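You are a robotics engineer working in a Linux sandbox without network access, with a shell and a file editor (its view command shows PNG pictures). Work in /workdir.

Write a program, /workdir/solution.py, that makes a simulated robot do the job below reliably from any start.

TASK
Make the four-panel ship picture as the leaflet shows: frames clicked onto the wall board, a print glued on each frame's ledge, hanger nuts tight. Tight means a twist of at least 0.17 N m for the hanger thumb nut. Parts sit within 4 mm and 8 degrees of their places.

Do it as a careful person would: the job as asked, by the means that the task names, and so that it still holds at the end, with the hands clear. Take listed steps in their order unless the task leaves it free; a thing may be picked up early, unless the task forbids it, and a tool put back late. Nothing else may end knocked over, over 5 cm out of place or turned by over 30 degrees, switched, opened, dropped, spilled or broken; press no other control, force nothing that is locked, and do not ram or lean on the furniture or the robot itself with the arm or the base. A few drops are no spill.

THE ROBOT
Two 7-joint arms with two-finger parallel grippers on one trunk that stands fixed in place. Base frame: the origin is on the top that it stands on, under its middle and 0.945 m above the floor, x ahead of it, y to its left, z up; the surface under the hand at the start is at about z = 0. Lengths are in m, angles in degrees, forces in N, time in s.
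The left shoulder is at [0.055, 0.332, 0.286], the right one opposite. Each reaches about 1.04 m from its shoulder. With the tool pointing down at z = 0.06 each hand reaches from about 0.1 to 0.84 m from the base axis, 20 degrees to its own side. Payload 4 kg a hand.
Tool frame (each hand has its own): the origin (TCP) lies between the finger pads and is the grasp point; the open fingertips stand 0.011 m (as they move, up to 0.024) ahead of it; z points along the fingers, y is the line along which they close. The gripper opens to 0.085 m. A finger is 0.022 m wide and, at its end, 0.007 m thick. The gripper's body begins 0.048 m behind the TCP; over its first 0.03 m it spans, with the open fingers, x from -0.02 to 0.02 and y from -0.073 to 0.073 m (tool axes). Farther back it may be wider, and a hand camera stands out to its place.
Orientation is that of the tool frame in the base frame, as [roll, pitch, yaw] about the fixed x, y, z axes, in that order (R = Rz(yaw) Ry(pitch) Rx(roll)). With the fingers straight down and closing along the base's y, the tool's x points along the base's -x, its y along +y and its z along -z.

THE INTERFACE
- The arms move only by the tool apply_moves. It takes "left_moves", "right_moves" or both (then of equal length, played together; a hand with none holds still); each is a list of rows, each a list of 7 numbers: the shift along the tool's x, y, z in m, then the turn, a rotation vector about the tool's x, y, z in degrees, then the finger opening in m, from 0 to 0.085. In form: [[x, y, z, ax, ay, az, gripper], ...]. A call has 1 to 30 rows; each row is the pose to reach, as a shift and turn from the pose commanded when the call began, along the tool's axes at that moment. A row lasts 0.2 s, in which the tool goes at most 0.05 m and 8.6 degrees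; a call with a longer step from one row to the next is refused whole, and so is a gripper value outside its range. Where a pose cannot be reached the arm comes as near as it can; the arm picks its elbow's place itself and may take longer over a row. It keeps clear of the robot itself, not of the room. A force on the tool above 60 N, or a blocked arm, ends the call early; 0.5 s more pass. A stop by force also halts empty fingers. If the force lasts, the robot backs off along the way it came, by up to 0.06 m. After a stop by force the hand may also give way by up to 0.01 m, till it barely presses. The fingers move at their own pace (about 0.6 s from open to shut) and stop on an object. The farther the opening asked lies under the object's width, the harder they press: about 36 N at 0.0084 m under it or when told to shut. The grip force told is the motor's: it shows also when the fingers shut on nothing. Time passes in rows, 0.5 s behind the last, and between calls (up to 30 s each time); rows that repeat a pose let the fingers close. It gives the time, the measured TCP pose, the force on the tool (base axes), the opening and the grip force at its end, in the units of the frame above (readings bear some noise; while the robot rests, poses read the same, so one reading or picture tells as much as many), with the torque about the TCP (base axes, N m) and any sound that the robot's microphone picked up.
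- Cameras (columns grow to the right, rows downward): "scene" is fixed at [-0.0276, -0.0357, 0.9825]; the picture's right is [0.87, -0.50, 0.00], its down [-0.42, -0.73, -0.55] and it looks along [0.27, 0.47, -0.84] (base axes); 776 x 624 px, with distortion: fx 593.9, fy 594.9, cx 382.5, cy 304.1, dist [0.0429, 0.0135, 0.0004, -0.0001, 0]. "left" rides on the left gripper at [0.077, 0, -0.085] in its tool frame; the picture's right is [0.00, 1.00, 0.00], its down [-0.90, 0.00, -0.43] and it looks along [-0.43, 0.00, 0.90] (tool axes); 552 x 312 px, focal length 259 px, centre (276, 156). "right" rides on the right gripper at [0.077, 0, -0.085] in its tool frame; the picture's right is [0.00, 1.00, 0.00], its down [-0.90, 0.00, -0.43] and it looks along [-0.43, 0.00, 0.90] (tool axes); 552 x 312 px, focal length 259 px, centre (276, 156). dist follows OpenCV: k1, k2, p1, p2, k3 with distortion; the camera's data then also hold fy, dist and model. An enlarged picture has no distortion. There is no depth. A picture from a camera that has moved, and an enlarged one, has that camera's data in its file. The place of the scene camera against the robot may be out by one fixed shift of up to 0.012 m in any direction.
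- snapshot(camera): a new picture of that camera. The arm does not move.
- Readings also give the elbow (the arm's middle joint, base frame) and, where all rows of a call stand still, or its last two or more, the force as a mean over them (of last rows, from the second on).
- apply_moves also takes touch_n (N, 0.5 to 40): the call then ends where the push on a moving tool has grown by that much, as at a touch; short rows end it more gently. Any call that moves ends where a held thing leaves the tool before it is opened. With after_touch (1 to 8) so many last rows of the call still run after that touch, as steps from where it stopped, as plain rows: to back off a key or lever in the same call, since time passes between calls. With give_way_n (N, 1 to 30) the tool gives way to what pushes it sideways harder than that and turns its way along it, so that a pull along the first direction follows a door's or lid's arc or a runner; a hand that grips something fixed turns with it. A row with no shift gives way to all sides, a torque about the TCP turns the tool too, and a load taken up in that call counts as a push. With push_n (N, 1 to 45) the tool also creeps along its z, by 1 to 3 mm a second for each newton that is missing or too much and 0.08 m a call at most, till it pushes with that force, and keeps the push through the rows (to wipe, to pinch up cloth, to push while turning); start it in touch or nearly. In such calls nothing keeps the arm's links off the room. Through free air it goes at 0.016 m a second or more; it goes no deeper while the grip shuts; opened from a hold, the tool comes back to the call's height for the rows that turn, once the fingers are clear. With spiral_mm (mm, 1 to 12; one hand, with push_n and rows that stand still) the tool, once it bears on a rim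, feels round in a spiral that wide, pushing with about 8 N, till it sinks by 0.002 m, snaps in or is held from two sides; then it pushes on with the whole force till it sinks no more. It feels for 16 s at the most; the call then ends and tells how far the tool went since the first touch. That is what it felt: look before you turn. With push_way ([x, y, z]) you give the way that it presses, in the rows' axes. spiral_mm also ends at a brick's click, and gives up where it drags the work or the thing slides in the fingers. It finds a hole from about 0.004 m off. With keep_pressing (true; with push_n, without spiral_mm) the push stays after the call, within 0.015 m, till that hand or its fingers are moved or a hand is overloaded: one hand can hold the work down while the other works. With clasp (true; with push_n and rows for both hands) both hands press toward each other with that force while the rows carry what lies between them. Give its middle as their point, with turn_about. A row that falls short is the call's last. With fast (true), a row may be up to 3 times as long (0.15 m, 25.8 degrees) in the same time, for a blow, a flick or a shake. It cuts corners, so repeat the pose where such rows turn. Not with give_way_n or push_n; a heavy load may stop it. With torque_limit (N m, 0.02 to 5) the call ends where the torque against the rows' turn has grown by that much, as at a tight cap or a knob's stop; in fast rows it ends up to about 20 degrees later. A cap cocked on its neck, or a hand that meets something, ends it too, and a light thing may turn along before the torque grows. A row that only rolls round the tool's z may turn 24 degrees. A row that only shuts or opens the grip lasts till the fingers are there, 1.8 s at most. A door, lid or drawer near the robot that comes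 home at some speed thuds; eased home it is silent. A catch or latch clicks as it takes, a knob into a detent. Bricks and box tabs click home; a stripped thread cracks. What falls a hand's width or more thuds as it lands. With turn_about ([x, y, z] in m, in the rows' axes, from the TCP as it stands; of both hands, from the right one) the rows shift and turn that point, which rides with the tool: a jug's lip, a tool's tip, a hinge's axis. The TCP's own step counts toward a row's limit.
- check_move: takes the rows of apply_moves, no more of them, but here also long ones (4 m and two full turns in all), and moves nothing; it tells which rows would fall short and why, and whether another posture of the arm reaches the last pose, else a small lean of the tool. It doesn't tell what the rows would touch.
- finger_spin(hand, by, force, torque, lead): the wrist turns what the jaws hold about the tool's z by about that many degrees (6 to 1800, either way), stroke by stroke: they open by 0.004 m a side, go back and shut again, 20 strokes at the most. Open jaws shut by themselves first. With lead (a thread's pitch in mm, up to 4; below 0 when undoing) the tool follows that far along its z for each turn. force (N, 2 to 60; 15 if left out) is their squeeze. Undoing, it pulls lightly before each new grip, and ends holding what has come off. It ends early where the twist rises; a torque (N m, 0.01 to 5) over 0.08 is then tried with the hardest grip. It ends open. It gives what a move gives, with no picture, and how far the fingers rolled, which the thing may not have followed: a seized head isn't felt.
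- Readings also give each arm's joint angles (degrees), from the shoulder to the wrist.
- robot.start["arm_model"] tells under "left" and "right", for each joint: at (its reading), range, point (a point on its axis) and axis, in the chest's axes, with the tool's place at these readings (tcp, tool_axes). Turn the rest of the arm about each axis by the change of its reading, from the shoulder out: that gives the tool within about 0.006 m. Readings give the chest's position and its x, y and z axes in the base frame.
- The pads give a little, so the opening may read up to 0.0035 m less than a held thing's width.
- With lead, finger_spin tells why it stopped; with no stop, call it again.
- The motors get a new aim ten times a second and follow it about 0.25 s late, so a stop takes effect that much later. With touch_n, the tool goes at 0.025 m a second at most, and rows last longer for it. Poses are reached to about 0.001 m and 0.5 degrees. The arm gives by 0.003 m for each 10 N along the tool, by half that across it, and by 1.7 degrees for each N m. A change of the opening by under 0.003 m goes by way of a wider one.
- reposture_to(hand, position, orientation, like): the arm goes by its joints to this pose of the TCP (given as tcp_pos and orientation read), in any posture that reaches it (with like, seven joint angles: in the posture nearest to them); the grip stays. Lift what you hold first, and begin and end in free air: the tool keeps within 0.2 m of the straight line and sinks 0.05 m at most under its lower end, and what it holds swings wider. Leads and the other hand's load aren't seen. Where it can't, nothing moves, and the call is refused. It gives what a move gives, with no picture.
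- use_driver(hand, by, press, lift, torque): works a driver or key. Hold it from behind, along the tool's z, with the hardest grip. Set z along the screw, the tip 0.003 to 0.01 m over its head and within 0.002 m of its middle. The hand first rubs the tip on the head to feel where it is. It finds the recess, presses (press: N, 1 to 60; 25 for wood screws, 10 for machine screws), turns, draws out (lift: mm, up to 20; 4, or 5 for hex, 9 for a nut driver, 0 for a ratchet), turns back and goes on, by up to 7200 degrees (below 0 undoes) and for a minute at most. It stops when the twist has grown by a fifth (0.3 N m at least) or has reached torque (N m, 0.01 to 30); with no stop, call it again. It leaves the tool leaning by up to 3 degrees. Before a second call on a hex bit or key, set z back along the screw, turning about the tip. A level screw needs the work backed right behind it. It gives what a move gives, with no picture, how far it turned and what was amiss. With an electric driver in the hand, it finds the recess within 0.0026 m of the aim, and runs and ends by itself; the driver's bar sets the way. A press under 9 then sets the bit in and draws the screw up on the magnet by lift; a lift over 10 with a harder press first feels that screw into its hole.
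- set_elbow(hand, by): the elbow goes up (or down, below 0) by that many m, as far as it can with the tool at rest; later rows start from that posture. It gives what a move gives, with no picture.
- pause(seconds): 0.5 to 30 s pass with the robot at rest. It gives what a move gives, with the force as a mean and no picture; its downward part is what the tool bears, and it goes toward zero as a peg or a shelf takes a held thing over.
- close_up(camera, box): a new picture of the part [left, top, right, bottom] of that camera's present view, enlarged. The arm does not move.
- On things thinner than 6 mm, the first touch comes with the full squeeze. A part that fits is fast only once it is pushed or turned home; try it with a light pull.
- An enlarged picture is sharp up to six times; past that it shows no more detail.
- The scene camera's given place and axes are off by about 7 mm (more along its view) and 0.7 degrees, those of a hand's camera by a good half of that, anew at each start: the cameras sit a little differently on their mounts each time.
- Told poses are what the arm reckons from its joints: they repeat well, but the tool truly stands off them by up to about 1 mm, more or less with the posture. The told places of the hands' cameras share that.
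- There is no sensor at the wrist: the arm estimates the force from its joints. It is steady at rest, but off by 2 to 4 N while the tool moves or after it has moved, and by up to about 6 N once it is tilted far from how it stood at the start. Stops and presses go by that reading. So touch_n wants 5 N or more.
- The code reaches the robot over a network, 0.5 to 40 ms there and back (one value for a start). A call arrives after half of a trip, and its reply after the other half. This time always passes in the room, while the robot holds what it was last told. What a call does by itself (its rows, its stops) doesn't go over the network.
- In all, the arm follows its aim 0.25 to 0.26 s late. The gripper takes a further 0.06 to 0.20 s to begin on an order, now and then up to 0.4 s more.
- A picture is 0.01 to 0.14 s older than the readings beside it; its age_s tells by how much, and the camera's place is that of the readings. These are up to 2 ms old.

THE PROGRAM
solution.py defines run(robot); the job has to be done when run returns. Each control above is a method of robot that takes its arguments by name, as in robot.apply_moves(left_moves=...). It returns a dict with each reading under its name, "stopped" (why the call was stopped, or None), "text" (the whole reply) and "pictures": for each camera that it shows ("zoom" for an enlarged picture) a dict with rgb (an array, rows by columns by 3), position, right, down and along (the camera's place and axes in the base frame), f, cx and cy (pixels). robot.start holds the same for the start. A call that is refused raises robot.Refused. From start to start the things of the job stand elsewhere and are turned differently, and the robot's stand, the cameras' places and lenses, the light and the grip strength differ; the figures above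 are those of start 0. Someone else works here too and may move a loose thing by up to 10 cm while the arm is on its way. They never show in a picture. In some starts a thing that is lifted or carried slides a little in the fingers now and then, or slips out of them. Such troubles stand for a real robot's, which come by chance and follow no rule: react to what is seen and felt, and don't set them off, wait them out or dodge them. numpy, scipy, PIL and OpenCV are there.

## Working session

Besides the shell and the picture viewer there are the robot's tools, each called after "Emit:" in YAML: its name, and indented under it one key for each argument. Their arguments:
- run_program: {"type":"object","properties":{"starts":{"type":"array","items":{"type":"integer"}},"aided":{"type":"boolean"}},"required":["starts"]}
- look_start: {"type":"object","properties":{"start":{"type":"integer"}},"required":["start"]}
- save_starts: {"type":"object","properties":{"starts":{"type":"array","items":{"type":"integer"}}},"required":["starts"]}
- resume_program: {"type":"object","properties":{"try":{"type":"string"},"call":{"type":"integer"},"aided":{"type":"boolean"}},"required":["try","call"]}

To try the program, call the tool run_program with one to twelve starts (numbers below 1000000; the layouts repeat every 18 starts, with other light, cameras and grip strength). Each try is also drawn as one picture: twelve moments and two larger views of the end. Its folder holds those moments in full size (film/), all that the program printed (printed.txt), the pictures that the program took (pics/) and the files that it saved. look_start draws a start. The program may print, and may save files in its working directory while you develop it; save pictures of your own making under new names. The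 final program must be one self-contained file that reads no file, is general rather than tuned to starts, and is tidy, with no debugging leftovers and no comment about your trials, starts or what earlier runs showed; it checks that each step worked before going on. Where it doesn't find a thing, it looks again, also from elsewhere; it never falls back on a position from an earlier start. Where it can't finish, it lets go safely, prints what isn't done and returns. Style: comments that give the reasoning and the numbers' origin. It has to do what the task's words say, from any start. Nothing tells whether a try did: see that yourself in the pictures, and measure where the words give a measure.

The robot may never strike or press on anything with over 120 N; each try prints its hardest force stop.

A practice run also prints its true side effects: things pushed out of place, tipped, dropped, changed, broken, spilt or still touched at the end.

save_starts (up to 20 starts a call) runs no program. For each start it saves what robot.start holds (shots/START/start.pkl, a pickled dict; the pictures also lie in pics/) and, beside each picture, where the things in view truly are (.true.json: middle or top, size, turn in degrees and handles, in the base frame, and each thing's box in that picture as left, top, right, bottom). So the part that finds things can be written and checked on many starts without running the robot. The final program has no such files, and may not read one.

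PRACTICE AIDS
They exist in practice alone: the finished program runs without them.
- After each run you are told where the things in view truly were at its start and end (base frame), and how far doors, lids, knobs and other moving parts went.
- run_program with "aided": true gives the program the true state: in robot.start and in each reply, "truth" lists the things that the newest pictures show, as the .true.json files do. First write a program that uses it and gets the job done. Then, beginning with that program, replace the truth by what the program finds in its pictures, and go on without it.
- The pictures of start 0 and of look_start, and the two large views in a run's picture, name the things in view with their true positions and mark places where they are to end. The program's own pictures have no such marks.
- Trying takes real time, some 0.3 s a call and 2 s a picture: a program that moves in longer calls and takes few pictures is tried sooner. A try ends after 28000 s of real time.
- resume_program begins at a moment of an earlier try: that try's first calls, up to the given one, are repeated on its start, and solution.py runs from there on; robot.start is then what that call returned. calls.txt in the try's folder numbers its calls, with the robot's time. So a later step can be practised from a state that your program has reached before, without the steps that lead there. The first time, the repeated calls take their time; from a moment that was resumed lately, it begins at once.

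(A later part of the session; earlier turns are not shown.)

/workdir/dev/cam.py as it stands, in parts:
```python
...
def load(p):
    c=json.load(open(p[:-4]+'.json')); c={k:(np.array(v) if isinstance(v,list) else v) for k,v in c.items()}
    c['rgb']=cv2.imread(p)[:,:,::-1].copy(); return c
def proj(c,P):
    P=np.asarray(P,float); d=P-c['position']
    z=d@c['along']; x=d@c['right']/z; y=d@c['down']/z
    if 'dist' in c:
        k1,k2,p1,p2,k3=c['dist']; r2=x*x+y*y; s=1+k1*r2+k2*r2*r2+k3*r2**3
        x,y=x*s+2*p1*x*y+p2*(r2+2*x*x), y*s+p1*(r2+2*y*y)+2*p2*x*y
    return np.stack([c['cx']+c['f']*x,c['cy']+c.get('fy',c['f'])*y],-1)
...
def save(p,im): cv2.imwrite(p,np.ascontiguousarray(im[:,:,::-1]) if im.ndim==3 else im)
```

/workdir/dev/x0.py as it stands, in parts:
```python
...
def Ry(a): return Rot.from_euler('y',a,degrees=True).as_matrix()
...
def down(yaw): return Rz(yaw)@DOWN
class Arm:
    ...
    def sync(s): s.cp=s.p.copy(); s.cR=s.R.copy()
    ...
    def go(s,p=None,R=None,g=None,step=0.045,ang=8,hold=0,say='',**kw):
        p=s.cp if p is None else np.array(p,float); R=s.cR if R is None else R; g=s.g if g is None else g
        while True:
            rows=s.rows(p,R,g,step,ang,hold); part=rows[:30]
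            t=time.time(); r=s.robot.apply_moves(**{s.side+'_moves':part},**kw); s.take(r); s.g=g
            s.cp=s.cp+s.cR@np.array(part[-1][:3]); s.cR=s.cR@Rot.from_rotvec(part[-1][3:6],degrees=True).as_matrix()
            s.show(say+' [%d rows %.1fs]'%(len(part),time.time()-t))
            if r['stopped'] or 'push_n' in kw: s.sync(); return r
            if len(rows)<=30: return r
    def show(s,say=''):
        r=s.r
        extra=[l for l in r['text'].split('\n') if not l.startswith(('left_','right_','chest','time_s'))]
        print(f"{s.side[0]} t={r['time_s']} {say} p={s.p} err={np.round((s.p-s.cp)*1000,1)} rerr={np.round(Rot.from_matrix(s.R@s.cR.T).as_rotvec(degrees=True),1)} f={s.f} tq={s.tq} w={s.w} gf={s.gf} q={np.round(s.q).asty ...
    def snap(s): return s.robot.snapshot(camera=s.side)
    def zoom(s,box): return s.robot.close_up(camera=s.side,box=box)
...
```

```bash
cd /workdir; grep -v "'name'" runs/003_start0/printed.txt | cut -c1-420; cat > dev/mont.py <<'EOF'
import sys,glob,cv2,numpy as np
def mont(files,out,cols=3,w=552):
    ims=[]
    for f in files:
        im=cv2.imread(f); im=cv2.resize(im,(w,int(im.shape[0]*w/im.shape[1])),interpolation=cv2.INTER_AREA if w<im.shape[1] else cv2.INTER_CUBIC)
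        cv2.putText(im,f.split('/')[-1][:-4],(3,14),0,0.5,(0,0,255),1); ims.append(im)
    h=max(i.shape[0] for i in ims); ims=[np.pad(i,((0,h-i.shape[0]),(0,0),(0,0))) for i in ims]
    while len(ims)%cols: ims.append(np.zeros_like(ims[0]))
    cv2.imwrite(out,np.vstack([np.hstack(ims[i:i+cols]) for i in range(0,len(ims),cols)]))
if __name__=='__main__':
    mont(sys.argv[4:],sys.argv[1],int(sys.argv[2]),int(sys.argv[3]))
EOF
ls runs/003_start0/pics/*.png; python3 dev/mont.py v/m.png 3 552 $(ls runs/003_start0/pics/*.png | grep -v 000_)
```

```text
l t=2.7  [7 rows 1.4s] p=[0.299  0.5512 0.2505] err=[-1.   1.2  0.5] rerr=[-0.  -0.   0.1] f=[-1.6 -0.8 -0.3] tq=[0.1, -0.37, -0.06] w=0.085 gf=0.1 q=[-42, 6, 1, 111, 0, 63, -137] stop=None pics=[] ["left joints allow a turn about the tool's z of: [320.0, -40.0]"]
time_s: 2.7
left_tcp_pos: [0.299, 0.5512, 0.2505]
left_orientation: [-180.0, 0.0, -179.9]
left_ft_force: [-1.6, -0.8, -0.3]
left_ft_torque: [0.1, -0.37, -0.06]
left_gripper_width: 0.085
left_grip_force: 0.1
left_joint angles: [-41.9, 6.3, 1.3, 111.0, -0.2, 62.7, -136.8]
left_elbow: [0.091, 0.3649, 0.7042]
right_tcp_pos: [0.3718, 0.0574, 0.3003]
right_orientation: [179.9, 0.0, 179.9]
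right_ft_force: [0.0, -0.2, -0.4]
right_ft_torque: [0.09, 0.05, 0.05]
right_gripper_width: 0.085
right_grip_force: 0.0
right_joint angles: [52.2, 26.4, 2.0, 73.3, -1.0, 80.3, 129.7]
right_elbow: [0.1791, -0.1859, 0.663]
left joints allow a turn about the tool's z of: [320.0, -40.0]
chest position: [-0.0002, 0.0, 0.2858]
chest axes: [[1.0, 0.0, 0.0], [0.0, 1.0, 0.0], [0.0, 0.0, 1.0]]
dict_keys(['stopped', 'text', 'time_s', 'left_tcp_pos', 'left_orientation', 'left_ft_force', 'left_ft_torque', 'left_gripper_width', 'left_grip_force', 'left_joint angles', 'left_elbow', 'right_tcp_pos', 'right_orientation', 'right_ft_force', 'right_ft_torque', 'right_gripper_width', 'right_grip_force', 'right_joint angles', 'right_elbow', "left joints allow a turn about the tool's z of", 'chest position', 'chest axe
0.7142784595489502 dict_keys(['stopped', 'text', 'taken', 'truth', 'pictures']) taken
l t=4.0  [4 rows 0.8s] p=[0.3289 0.5003 0.1207] err=[-1.1  0.3  0.7] rerr=[-0.   0.1  0.1] f=[-0.2  0.6 -0.3] tq=[-0.02, -0.05, -0.12] w=0.085 gf=0.0 q=[-35, 19, -3, 125, 2, 36, -149] stop=None pics=[] ["left joints allow a turn about the tool's z of: [360.0, -110.0]"]
0.32949090003967285 2.00 times; it has an f, cx and cy of its own
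l t=6.2  [4 rows 1.3s] p=[0.3702 0.6198 0.0603] err=[ 0.2 -0.2  0.3] rerr=[-0.  -0.   0.1] f=[-0.9 -0.5  0.1] tq=[0.12, -0.03, -0.05] w=0.085 gf=0.1 q=[-45, 36, -2, 110, 2, 35, -139] stop=None pics=[] ["left joints allow a turn about the tool's z of: [360.0, -100.0]"]
l t=7.9  [2 rows 0.9s] p=[0.3698 0.6198 0.1497] err=[-0.2 -0.2 -0.3] rerr=[-0.  -0.   0.1] f=[1.2 0.5 0.3] tq=[-0.1, 0.05, -0.14] w=0.085 gf=0.1 q=[-45, 26, -3, 104, 2, 50, -138] stop=None pics=[] ["left joints allow a turn about the tool's z of: [360.0, -100.0]"]
l t=11.0  [9 rows 1.9s] p=[0.3971 0.9676 0.1214] err=[ -2.9 -28.4   1.4] rerr=[ 0.1 -0.1  0.1] f=[-1.2 -1.3 -0.4] tq=[0.06, -0.31, -0.05] w=0.085 gf=0.1 q=[-62, 78, 1, 2, -1, 100, -118] stop=None pics=[] ['left hand out of reach, approached as far as the arm can: row 9 (row 9: joint 4 at its end (1 is at the shoulder); short by 0.028 m and 0.0 degrees)', "left joints allow a turn about the tool's z of: [290.0, -50.0]
l t=14.3  [9 rows 1.8s] p=[0.1471 0.7118 0.0609] err=[ -2.9 -28.2   0.9] rerr=[ 0.4 -0.3 -0.2] f=[-0.2  0.9 -0.1] tq=[-0.07, -0.12, -0.08] w=0.085 gf=0.0 q=[-74, 33, 5, 116, -6, 31, -127] stop=None pics=[] ["left joints allow a turn about the tool's z of: [360.0, -110.0]"]
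r t=15.4  [3 rows 0.8s] p=[0.4193 0.0803 0.2002] err=[-0.7  0.3  0.2] rerr=[-0.1  0.2  0.1] f=[-1.4  0.3  0.5] tq=[-0.07, -0.3, 0.04] w=0.085 gf=0.0 q=[49, 37, 1, 74, -1, 69, 132] stop=None pics=[] ["right joints allow a turn about the tool's z of: [350.0, -80.0]"]
r t=17.4  [7 rows 1.1s] p=[0.1694 0.2198 0.1995] err=[-0.6 -0.2 -0.5] rerr=[-0.2 -0.1 -0. ] f=[ 1.   0.9 -1.1] tq=[-0.06, 0.07, -0.09] w=0.085 gf=0.0 q=[79, 39, 1, 70, -1, 71, 102] stop=None pics=[] ["right joints allow a turn about the tool's z of: [20.0, -110.0]"]
runs/003_start0/pics/000_left.png
runs/003_start0/pics/000_right.png
runs/003_start0/pics/000_scene.png
runs/003_start0/pics/002_left.png
runs/003_start0/pics/004_left.png
runs/003_start0/pics/005_zoom.png
runs/003_start0/pics/008_left.png
runs/003_start0/pics/009_zoom.png
runs/003_start0/pics/012_left.png
runs/003_start0/pics/013_zoom.png
runs/003_start0/pics/016_left.png
runs/003_start0/pics/017_zoom.png
runs/003_start0/pics/019_right.png
runs/003_start0/pics/021_right.png
```

View /workdir/v/m.png

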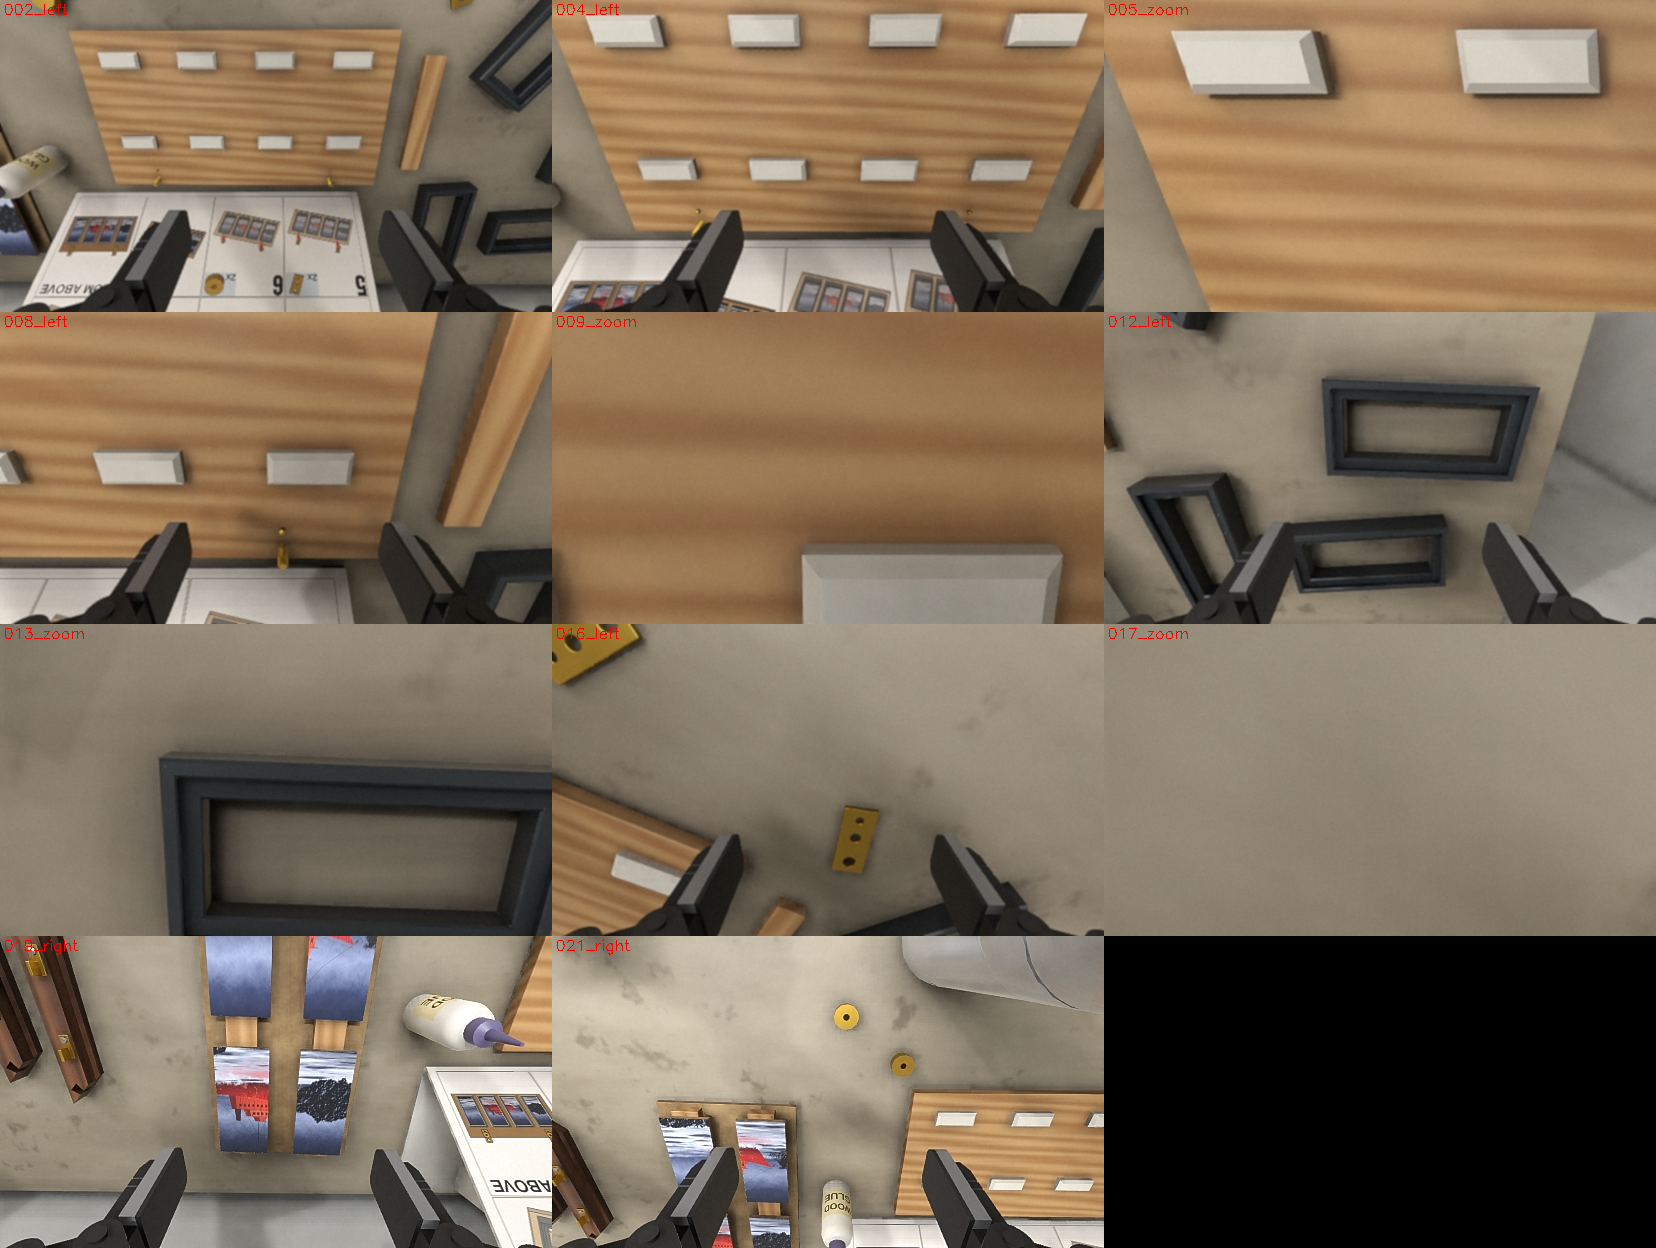

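```bash
cd /workdir; python3 - <<'EOF'
s=open('dev/x0.py').read()
s=s.replace("if r['stopped'] or 'push_n' in kw: s.sync(); return r","if r['stopped'] or 'push_n' in kw or 'out of reach' in r['text']: s.sync(); return r")
s=s.replace("('left_','right_','chest','time_s')","('left_','right_','chest','time_s','left joints allow','right joints allow')").replace(" pics={list(r.get('pictures',{}))}","")
s+='''
def px(pic,P):
    d=np.array(P)-pic['position']; z=d@pic['along']
    return np.array([pic['cx']+pic['f']*(d@pic['right'])/z, pic['cy']+pic['f']*(d@pic['down'])/z])
def campic(a):
    return dict(position=a.p+a.R@[0.077,0,-0.085],right=a.R@[0,1,0],down=a.R@[-0.9026,0,-0.4306],along=a.R@[-0.4306,0,0.9026],f=259.2,cx=276,cy=156)
def zoom_at(a,P,mag):
    u,v=px(campic(a),P); w=276/mag; h=156/mag
    u=np.clip(u,w,552-w); v=np.clip(v,h,312-h)
    return a.zoom([int(round(x)) for x in (u-w,v-h,u+w,v+h)])
'''
open('dev/x0.py','w').write(s)
EOF
cat dev/x0.py > solution.py; cat >> solution.py <<'EOF'
def run(robot):
    L=Arm(robot,'left'); R=Arm(robot,'right')
    R.go([0.37,-0.1,0.3])
    L.go([0.30,0.55,0.25],down(0),hold=3)
    for p,yaw in (([0.32,0.5,0.17],0),([0.30,0.5,0.25],50),([0.28,0.5,0.25],100),([0.29,0.5,0.17],180),([0.3,0.5,0.25],230)):
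        L.go(p,down(yaw),hold=3); L.snap()
    L.go([0.33,0.6,0.2],down(0),hold=3)
    L.go([0.39,0.62,0.06],down(0),hold=3); zoom_at(L,[0.40,0.62,0.02],4); zoom_at(L,[0.35,0.632,0.02],3)
    L.go([0.33,0.62,0.06],down(0)@Ry(25),hold=3); L.snap(); zoom_at(L,[0.40,0.62,0.02],5)
    L.go([0.3,0.7,0.15],down(0))
    L.go([0.228,0.851,0.08],down(57),hold=3); L.snap(); zoom_at(L,[0.228,0.851,0.02],2)
    L.go([0.27,0.88,0.06],down(57),hold=3); L.snap(); zoom_at(L,[0.228,0.851,0.02],2)
    L.go([0.19,0.76,0.06],down(20),hold=3); zoom_at(L,[0.171,0.74,0.004],3)
    L.go([0.19,0.76,0.04],down(20),g=0,hold=5); L.snap()
    L.go([0.19,0.76,0.2],down(20))
    R.go([0.2,0.1,0.25]); R.go([0.16,0.2,0.07],hold=3); zoom_at(R,[0.134,0.235,0.007],5)
    R.go([0.33,0.09,0.2]); R.go([0.35,0.09,0.12],hold=3); R.snap(); zoom_at(R,[0.315,0.045,0.023],2); zoom_at(R,[0.318,0.135,0.023],2)
    R.go([0.5,0.085,0.12],hold=3); R.snap(); zoom_at(R,[0.479,0.04,0.023],2); zoom_at(R,[0.482,0.13,0.023],2)
    R.go([0.36,0.05,0.15],down(90)@Ry(-40),hold=3); R.snap(); zoom_at(R,[0.381,0.228,0.063],2)
EOF
```

```text
(no output)
```

Emit:
run_program:
  starts: [0]
  aided: true

```text
start 0: the program ran to its end; ended at 47 s after 46 calls; force stops 0; side effects: none; picture: runs/004_start0/film.png
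truly, at the start (base frame, m): wall board middle [0.318, 0.5, 0.015], turned -90.0 degrees; rock print middle [0.482, 0.13, 0.021], turned -92.0 degrees; bow print middle [0.318, 0.135, 0.021], turned -92.0 degrees; stern print middle [0.479, 0.04, 0.021], turned -92.0 degrees; wave print middle [0.315, 0.045, 0.021], turned -92.0 degrees; brass wall hanger middle [0.133, 0.565, 0.002], turned 54.0 degrees; brass wall hanger middle [0.171, 0.74, 0.002], turned -70.0 degrees; small box frame middle [0.228, 0.851, 0.011], turned -123.0 degrees; small box frame middle [0.379, 0.996, 0.011], turned -2.0 degrees; small box frame middle [0.495, 0.797, 0.011], turned -86.0 degrees; small box frame middle [0.505, 0.951, 0.011], turned 4.0 degrees; hanger thumb nut middle [0.134, 0.235, 0.007], turned -34.0 degrees; hanger thumb nut middle [0.186, 0.298, 0.007], turned 174.0 degrees; print rest middle [0.398, 0.087, 0.009], turned -92.0 degrees; small glue bottle middle [0.381, 0.228, 0.063], turned -95.0 degrees; fourth turn button middle [0.336, -0.137, 0.026], turned to 0.0 degrees (shut 0.0, open 110.0)
truly, at the end (base frame, m): wall board middle [0.318, 0.5, 0.015], turned -90.0 degrees; rock print middle [0.482, 0.13, 0.021], turned -92.0 degrees; bow print middle [0.318, 0.135, 0.021], turned -92.0 degrees; stern print middle [0.479, 0.04, 0.021], turned -92.0 degrees; wave print middle [0.315, 0.045, 0.021], turned -92.0 degrees; brass wall hanger middle [0.133, 0.565, 0.002], turned 54.0 degrees; brass wall hanger middle [0.171, 0.74, 0.002], turned -70.0 degrees; small box frame middle [0.228, 0.851, 0.011], turned -123.0 degrees; small box frame middle [0.379, 0.996, 0.011], turned -2.0 degrees; small box frame middle [0.495, 0.797, 0.011], turned -86.0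 degrees; small box frame middle [0.505, 0.951, 0.011], turned 4.0 degrees; hanger thumb nut middle [0.134, 0.235, 0.007], turned -34.0 degrees; hanger thumb nut middle [0.186, 0.298, 0.007], turned 174.0 degrees; print rest middle [0.398, 0.087, 0.009], turned -92.0 degrees; small glue bottle middle [0.381, 0.228, 0.063], turned -95.0 degrees; fourth turn button middle [0.336, -0.137, 0.026], turned to 0.0 degrees (shut 0.0, open 110.0)
truly, parts that move: fourth turn button turns from 0 (shut) to 110 (open) degrees: 0 at the start, 0 to 0 on the way, 0 at the end; fifth turn button turns from 0 (shut) to 110 (open) degrees: 0 at the start, 0 to 0 on the way, 0 at the end; third turn button turns from 0 (shut) to 110 (open) degrees: 0 at the start, 0 to 0 on the way, 0 at the end
.6  [7 rows 1.6s] p=[0.329  0.6206 0.0605] err=[-1.   0.6  0.5] rerr=[0.1 0.1 0.4] f=[-0.6  0.5  1.5] tq=[-0.07, -0.28, 0.04] w=0.085 gf=0.0 q=[4, 73, 82, 98, -49, 81, -93] stop=None []
l t=24.0  [4 rows 1.1s] p=[0.2983 0.7001 0.1514] err=[-1.7  0.1  1.4] rerr=[-0.1 -0.1  0.1] f=[-0.1 -0.4  1.3] tq=[0.07, -0.04, -0.1] w=0.085 gf=0.2 q=[-12, 53, 84, 103, -54, 78, -72] stop=None []
l t=26.7  [11 rows 2.1s] p=[0.2257 0.8504 0.0811] err=[-2.3 -0.6  1.1] rerr=[0.  0.2 0.2] f=[ 1.4 -0.4 -0.9] tq=[0.07, 0.07, -0.13] w=0.085 gf=0.1 q=[-36, 69, 81, 84, -68, 84, -119] stop=None []
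l t=28.2  [5 rows 1.0s] p=[0.2679 0.8796 0.0612] err=[-2.1 -0.4  1.2] rerr=[0.  0.2 0.2] f=[ 0.  -0.7  1.5] tq=[0.1, -0.06, -0.01] w=0.085 gf=0.1 q=[-38, 73, 80, 75, -71, 85, -127] stop=None []
l t=30.4  [8 rows 1.5s] p=[0.1888 0.7595 0.061 ] err=[-1.2 -0.5  1. ] rerr=[0.2 0.2 0.4] f=[-0.5 -0.4  1.1] tq=[0.09, -0.28, -0.08] w=0.085 gf=0.1 q=[-33, 57, 70, 107, -61, 65, -74] stop=None []
l t=32.1  [6 rows 1.3s] p=[0.1882 0.7596 0.0408] err=[-1.8 -0.4  0.8] rerr=[0.3 0.  0.4] f=[-0.8 -0.1  0. ] tq=[0.14, -0.18, -0.09] w=0.0 gf=28.9 q=[-33, 59, 69, 107, -64, 63, -72] stop=None []
l t=33.5  [4 rows 1.4s] p=[0.1886 0.759  0.2018] err=[-1.4 -1.   1.8] rerr=[ 0.6 -0.1  0.3] f=[ 1.1 -0.4 -0.5] tq=[0.06, 0.07, -0.14] w=0.0 gf=29.1 q=[-28, 46, 82, 98, -47, 79, -83] stop=None []
r t=35.3  [6 rows 1.5s] p=[0.1994 0.0999 0.2501] err=[-0.6 -0.1  0.1] rerr=[-0.1  0.  -0. ] f=[ 1.2  0.9 -0.5] tq=[-0.08, 0.24, -0.05] w=0.085 gf=0.1 q=[68, 22, -6, 89, 2, 68, 106] stop=None []
r t=37.5  [8 rows 1.7s] p=[0.1596 0.1997 0.0701] err=[-0.4 -0.3  0.1] rerr=[0. 0. 0.] f=[-0.8 -0.4  1.2] tq=[0.04, -0.19, -0.14] w=0.085 gf=0.0 q=[77, 45, -4, 85, 4, 50, 98] stop=None []
r t=39.3  [6 rows 1.8s] p=[0.3302 0.0896 0.2006] err=[ 0.2 -0.4  0.6] rerr=[0.1 0.1 0.1] f=[-0.3  1.1 -0.8] tq=[-0.31, -0.15, 0.01] w=0.085 gf=0.2 q=[54, 31, -5, 85, 2, 64, 121] stop=None []
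r t=40.9  [5 rows 1.4s] p=[0.3499 0.09   0.1201] err=[-0.1  0.   0.1] rerr=[0. 0. 0.] f=[0.1 1.1 0.5] tq=[-0.12, -0.08, -0.04] w=0.085 gf=0.0 q=[52, 38, -5, 89, 4, 53, 122] stop=None []
r t=42.8  [7 rows 2.0s] p=[0.4999 0.0851 0.1201] err=[-0.1  0.1  0.1] rerr=[0. 0. 0.] f=[-1.1  1.   0.6] tq=[-0.19, -0.15, -0.09] w=0.085 gf=0.0 q=[41, 50, -5, 65, 4, 66, 134] stop=None []
r t=46.6  [16 rows 2.7s] p=[0.3598 0.0501 0.1498] err=[-0.2  0.1 -0.2] rerr=[-0.  -0.   0.1] f=[ 1.6 -0.4 -1.4] tq=[0.36, 0.32, 0.15] w=0.085 gf=0.1 q=[-13, 51, -70, 121, 65, 16, 175] stop=None []
```

```bash
cd /workdir; head -12 runs/004_start0/printed.txt | cut -c1-250;  python3 dev/mont.py v/m.png 4 480 $(ls runs/004_start0/pics/*.png | grep -v 000_ | tail -n +6)
```

```text
r t=1.5  [4 rows 1.2s] p=[ 0.3699 -0.1007  0.3006] err=[-0.1 -0.7  0.6] rerr=[ 0.1 -0.   0. ] f=[ 0.2  0.8 -1.2] tq=[-0.19, 0.04, -0.09] w=0.085 gf=0.0 q=[38, 11, 3, 95, -1, 74, 144] stop=None []
l t=4.0  [10 rows 2.1s] p=[0.2994 0.5501 0.2503] err=[-0.6  0.1  0.3] rerr=[-0.  -0.   0.1] f=[-0.4  0.4 -0.4] tq=[0.03, -0.16, -0.15] w=0.085 gf=0.0 q=[-42, 6, 1, 111, 0, 63, -137] stop=None []
l t=5.7  [6 rows 1.3s] p=[0.3196 0.4999 0.1699] err=[-0.4 -0.1 -0.1] rerr=[-0.  -0.   0.1] f=[-1.2 -0.2  1.2] tq=[0.04, -0.26, -0.06] w=0.085 gf=0.0 q=[-35, 12, -2, 122, 0, 46, -147] stop=None []
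l t=9.6  [10 rows 2.4s] p=[0.2996 0.5002 0.2505] err=[-0.4  0.2  0.5] rerr=[-0.1 -0.2 -0.2] f=[-0.4  0.4  0.3] tq=[0.0, -0.17, -0.11] w=0.085 gf=0.2 q=[47, 11, 96, 117, -13, 64, -175] stop=None []
l t=12.1  [10 rows 1.6s] p=[0.2797 0.5    0.2504] err=[-0.3  0.   0.4] rerr=[-0.   0.1  0.1] f=[-1.2  0.1  0.1] tq=[0.12, -0.27, 0.01] w=0.085 gf=0.1 q=[27, 50, 122, 119, -40, 92, -176] stop=None []
l t=13.7  [14 rows 1.4s] p=[0.2816 0.5002 0.2218] err=[-8.4  0.2 51.8] rerr=[  0.   -0.2 -52.5] f=[-0.8  0.7 -0.1] tq=[-0.07, -0.22, 0.02] w=0.085 gf=0.1 q=[8, 75, 138, 123, -47, 118, -176] stop=None ['left hand out of reach, approached as far as the
l t=14.4  [16 rows 0.8s] p=[0.2806 0.5006 0.2217] err=[-19.4   0.6 -28.3] rerr=[ 1.000e-01 -2.000e-01 -1.025e+02] f=[-0.2 -0.2 -0.8] tq=[0.08, -0.18, -0.01] w=0.085 gf=0.1 q=[8, 75, 137, 123, -47, 117, -175] stop=None ['left hand out of reach, approa
l t=18.7  [19 rows 3.3s] p=[0.3288 0.6    0.201 ] err=[-1.2  0.   1. ] rerr=[ 0.3 -0.3  0.4] f=[-0.9 -0.3  0.1] tq=[0.09, -0.26, -0.03] w=0.085 gf=0.1 q=[9, 48, 96, 110, -49, 81, -81] stop=None []
l t=20.7  [7 rows 1.9s] p=[0.3886 0.6208 0.0605] err=[-1.4  0.8  0.5] rerr=[ 0.2 -0.1  0.3] f=[-1.2 -0.6 -0.4] tq=[0.19, -0.25, -0.14] w=0.085 gf=0.0 q=[2, 63, 79, 109, -67, 72, -80] stop=None []
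l t=22.6  [7 rows 1.6s] p=[0.329  0.6206 0.0605] err=[-1.   0.6  0.5] rerr=[0.1 0.1 0.4] f=[-0.6  0.5  1.5] tq=[-0.07, -0.28, 0.04] w=0.085 gf=0.0 q=[4, 73, 82, 98, -49, 81, -93] stop=None []
l t=24.0  [4 rows 1.1s] p=[0.2983 0.7001 0.1514] err=[-1.7  0.1  1.4] rerr=[-0.1 -0.1  0.1] f=[-0.1 -0.4  1.3] tq=[0.07, -0.04, -0.1] w=0.085 gf=0.2 q=[-12, 53, 84, 103, -54, 78, -72] stop=None []
l t=26.7  [11 rows 2.1s] p=[0.2257 0.8504 0.0811] err=[-2.3 -0.6  1.1] rerr=[0.  0.2 0.2] f=[ 1.4 -0.4 -0.9] tq=[0.07, 0.07, -0.13] w=0.085 gf=0.1 q=[-36, 69, 81, 84, -68, 84, -119] stop=None []
```

View /workdir/v/m.png

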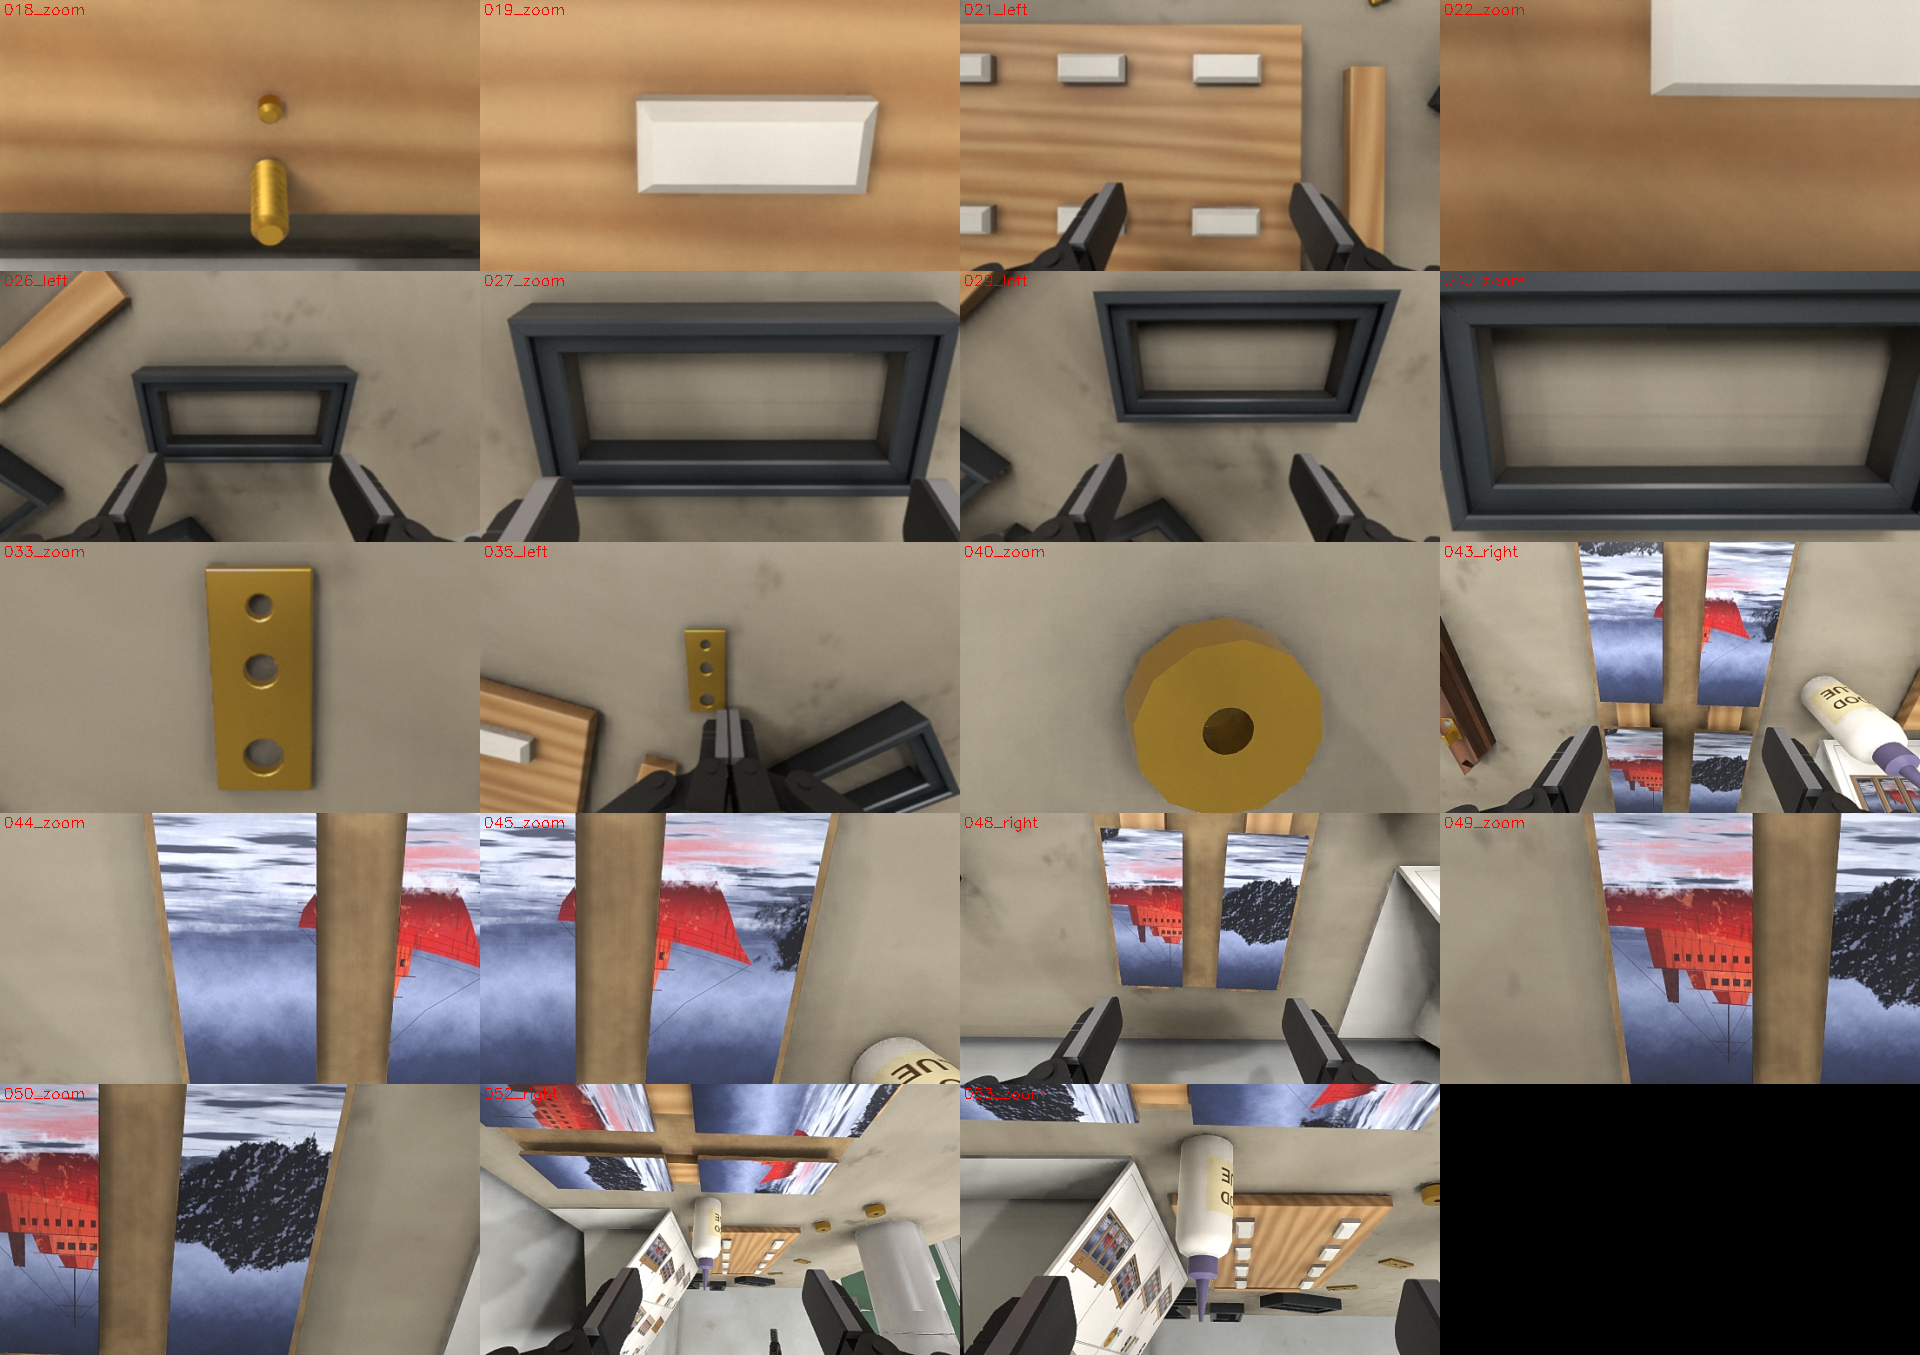

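```bash
cd /workdir; cat > dev/geo.py <<'EOF'
import sys; sys.path.insert(0,'/workdir/dev')
from cam import *
from scipy.spatial.transform import Rotation as Rot
from scipy.optimize import least_squares
from scipy.ndimage import map_coordinates, gaussian_filter1d
def corr(c,m):
    A=np.array([c['right'],c['down'],c['along']]).T
    u,_,vt=np.linalg.svd(A); A=u@vt
    B=A@Rot.from_rotvec(m[3:6]).as_matrix()
    d=dict(c); d['position']=c['position']+A@m[:3]; d['right'],d['down'],d['along']=B.T
    return d
def rect(cx,cy,w,l,z): return np.array([[cx-w/2,cy-l/2,z],[cx+w/2,cy-l/2,z],[cx+w/2,cy+l/2,z],[cx-w/2,cy+l/2,z]])
def place(P,x,y,a):
    c,s=np.cos(a),np.sin(a); return P@np.array([[c,s,0],[-s,c,0],[0,0,1]])+[x,y,0]
def hull_edges(c,V):
    uv=proj(c,V).astype(np.float32); h=cv2.convexHull(uv,returnPoints=False).ravel()
    return [(h[i],h[(i+1)%len(h)]) for i in range(len(h))]
def measure(c,chan,A,B,rng,sign=0,sp=4):
    a,b=proj(c,A),proj(c,B); L=np.linalg.norm(b-a)
    if L<6 or (A-c['position'])@c['along']<.02 or (B-c['position'])@c['along']<.02: return None
    t=np.linspace(.12,.88,max(2,min(30,int(L/sp)))); P=A+t[:,None]*(B-A); uv=proj(c,P)
    n=np.array([b[1]-a[1],a[0]-b[0]])/L
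    s=np.arange(-rng,rng+.01,.25); q=uv[:,None]+s[None,:,None]*n
    H,W=chan.shape; ok=(q[...,0].min(1)>1)&(q[...,0].max(1)<W-1)&(q[...,1].min(1)>1)&(q[...,1].max(1)<H-1)
    v=map_coordinates(chan,[q[...,1]-.5,q[...,0]-.5],order=1); g=gaussian_filter1d(v,3,order=1,axis=1,mode='nearest')*4
    g=np.abs(g) if sign==0 else g*sign
    k=g.argmax(1); ok&=(k>0)&(k<len(s)-1)&(g.max(1)>4)
    k=np.clip(k,1,len(s)-2); i=np.arange(len(k)); y0,y1,y2=g[i,k-1],g[i,k],g[i,k+1]
    off=s[k]+.25*.5*(y0-y2)/(y0-2*y1+y2-1e-9)
    return t[ok],(uv+off[:,None]*n)[ok],n
EOF
cat > dev/g1.py <<'EOF'
from geo import *
files=[f'runs/004_start0/pics/{n}.png' for n in ('004_left','006_left','008_left','010_left','012_left','019_zoom','021_left')]+[f'runs/003_start0/pics/{n}.png' for n in ('002_left','004_left','005_zoom','008_left','009_zoom')]
import os; files=[f for f in files if os.path.exists(f)]; print(len(files))
cs=[load(f) for f in files]
names='mx my mz rx ry rz x y a th pitch y1 y2 cw cl h1 h2 ch W L'.split()
x=np.array([0,0,0,0,0,0,.318,.5,-np.pi/2,.012,.088,-.066,.028,.044,.02,.006,.010,.003,.37,.2])
def parts(x):
    p=dict(zip(names,x)); out=[np.vstack([rect(0,0,p['W'],p['L'],0),rect(0,0,p['W'],p['L'],p['th'])])]
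    for i in range(4):
        for yy in (p['y1'],p['y2']):
            cx=(i-1.5)*p['pitch']
            out.append(np.vstack([rect(cx,yy,p['cw'],p['cl'],p['th']),rect(cx,yy,p['cw'],p['cl'],p['th']+p['h1']),rect(cx,yy,p['cw']-2*p['ch'],p['cl']-2*p['ch'],p['th']+p['h2'])]))
    return [place(V,p['x'],p['y'],p['a']) for V in out]
for it,rng in enumerate((.008,.006,.004,.003,.002,.0015,.001,.001)):
    obs=[]; Vs=parts(x)
    for ci,c0 in enumerate(cs):
        c=corr(c0,x); im=c['rgb'].astype(float); sat=255*(im[...,0]-im[...,2])/(im[...,0]+im[...,2]+10)
        for vi,V in enumerate(Vs):
            d=np.linalg.norm(V.mean(0)-c['position'])
            for i,j in hull_edges(c,V):
                m=measure(c,sat,V[i],V[j],max(2,rng*c['f']/d),sign=-1 if vi==0 else 1)
                if m is not None and len(m[0]): obs.append((ci,vi,i,j)+m)
    def res(x):
        Vs=parts(x); cc=[corr(c,x) for c in cs]; r=[]
        for ci,vi,i,j,t,uv,n in obs:
            V=Vs[vi]; r.append((proj(cc[ci],V[i]+t[:,None]*(V[j]-V[i]))-uv)@n*(259/cs[ci]['f'])**.5)
        r.append([(x[15]-.006)*100,(x[16]-.01)*100,(x[17]-.003)*100,(x[18]-.37)*1e4])
        return np.concatenate(r)
    s=least_squares(res,x,loss='cauchy',f_scale=.3,x_scale=1e-3,max_nfev=15); x=s.x
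    print(it,len(s.fun),np.median(np.abs(s.fun)).round(3))
print({k:round(v*1000,2) for k,v in zip(names,x)})
np.save('dev/m0L.npy',x[:6])
ims=[]
for c0 in (cs[1],cs[5],cs[6],cs[10]):
    c=corr(c0,x); im=cv2.resize(c['rgb'],None,fx=1.5,fy=1.5,interpolation=cv2.INTER_CUBIC)
    for V in parts(x):
        uv=proj(c,V)*1.5-.5
        for k in range(len(V)//4): cv2.polylines(im,[np.int32(uv[4*k:4*k+4]*16)],True,(0,0,255),1,cv2.LINE_AA,4)
    ims.append(im[:468,:828])
save('v/m.png',np.vstack([np.hstack(ims[:2]),np.hstack(ims[2:])]))
EOF
ls runs/004_start0/pics/*.png | tr '\n' ' ' | sed 's#runs/004_start0/pics/##g'; PYTHONPATH=dev python3 dev/g1.py
```

```text
000_left.png 000_right.png 000_scene.png 005_left.png 007_left.png 010_left.png 012_left.png 014_left.png 018_zoom.png 019_zoom.png 021_left.png 022_zoom.png 026_left.png 027_zoom.png 029_left.png 030_zoom.png 033_zoom.png 035_left.png 040_zoom.png 043_right.png 044_zoom.png 045_zoom.png 048_right.png 049_zoom.png 050_zoom.png 052_right.png 053_zoom.png Traceback (most recent call last):
  File "/workdir/dev/g1.py", line 1, in <module>
    from geo import *
  File "/workdir/dev/geo.py", line 2, in <module>
    from cam import *
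  File "/workdir/dev/cam.py", line 1, in <module>
    import json, numpy as np, cv2
ModuleNotFoundError: No module named 'cv2'
```

View /workdir/v/m.png

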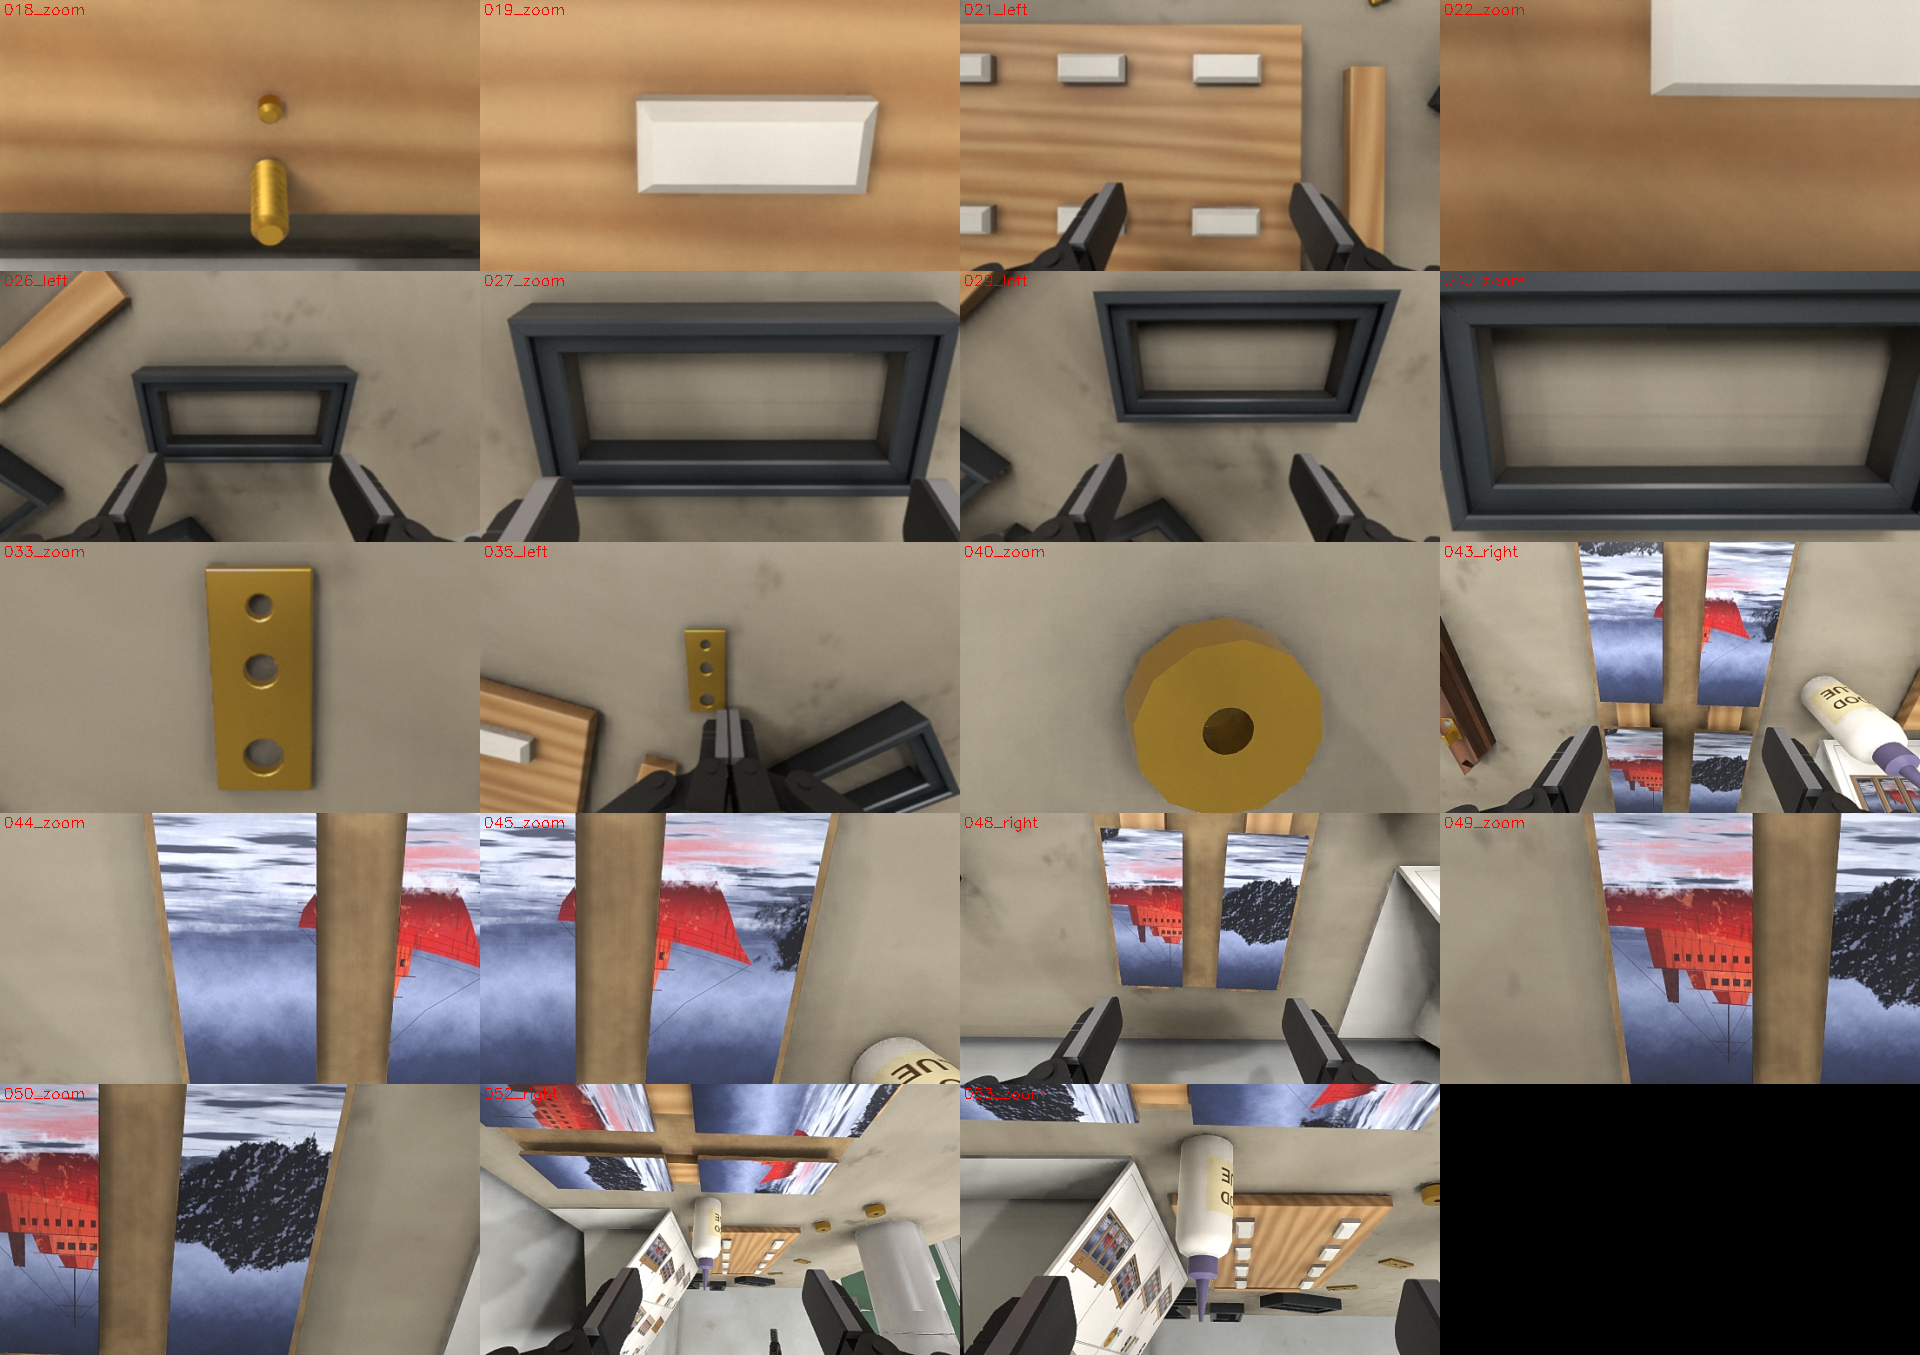

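```bash
cd /workdir; echo $PYTHONPATH; sed -i "s/'004_left','006_left','008_left','010_left','012_left'/'005_left','007_left','010_left','012_left','014_left'/" dev/g1.py; python3 dev/g1.py
```

```text
12
0 2395 0.34
1 2931 0.263
2 2904 0.264
3 2924 0.259
4 2900 0.235
5 2875 0.225
6 2872 0.223
7 2871 0.224
{'mx': np.float64(-2.83), 'my': np.float64(-2.92), 'mz': np.float64(1.87), 'rx': np.float64(2.13), 'ry': np.float64(-8.5), 'rz': np.float64(-1.68), 'x': np.float64(318.06), 'y': np.float64(500.01), 'a': np.float64(-1568.85), 'th': np.float64(12.54), 'pitch': np.float64(89.56), 'y1': np.float64(-69.54), 'y2': np.float64(32.17), 'cw': np.float64(43.37), 'cl': np.float64(17.49), 'h1': np.float64(7.42), 'h2': np.float64(4.46), 'ch': np.float64(-0.95), 'W': np.float64(372.39), 'L': np.float64(203.05)}
```

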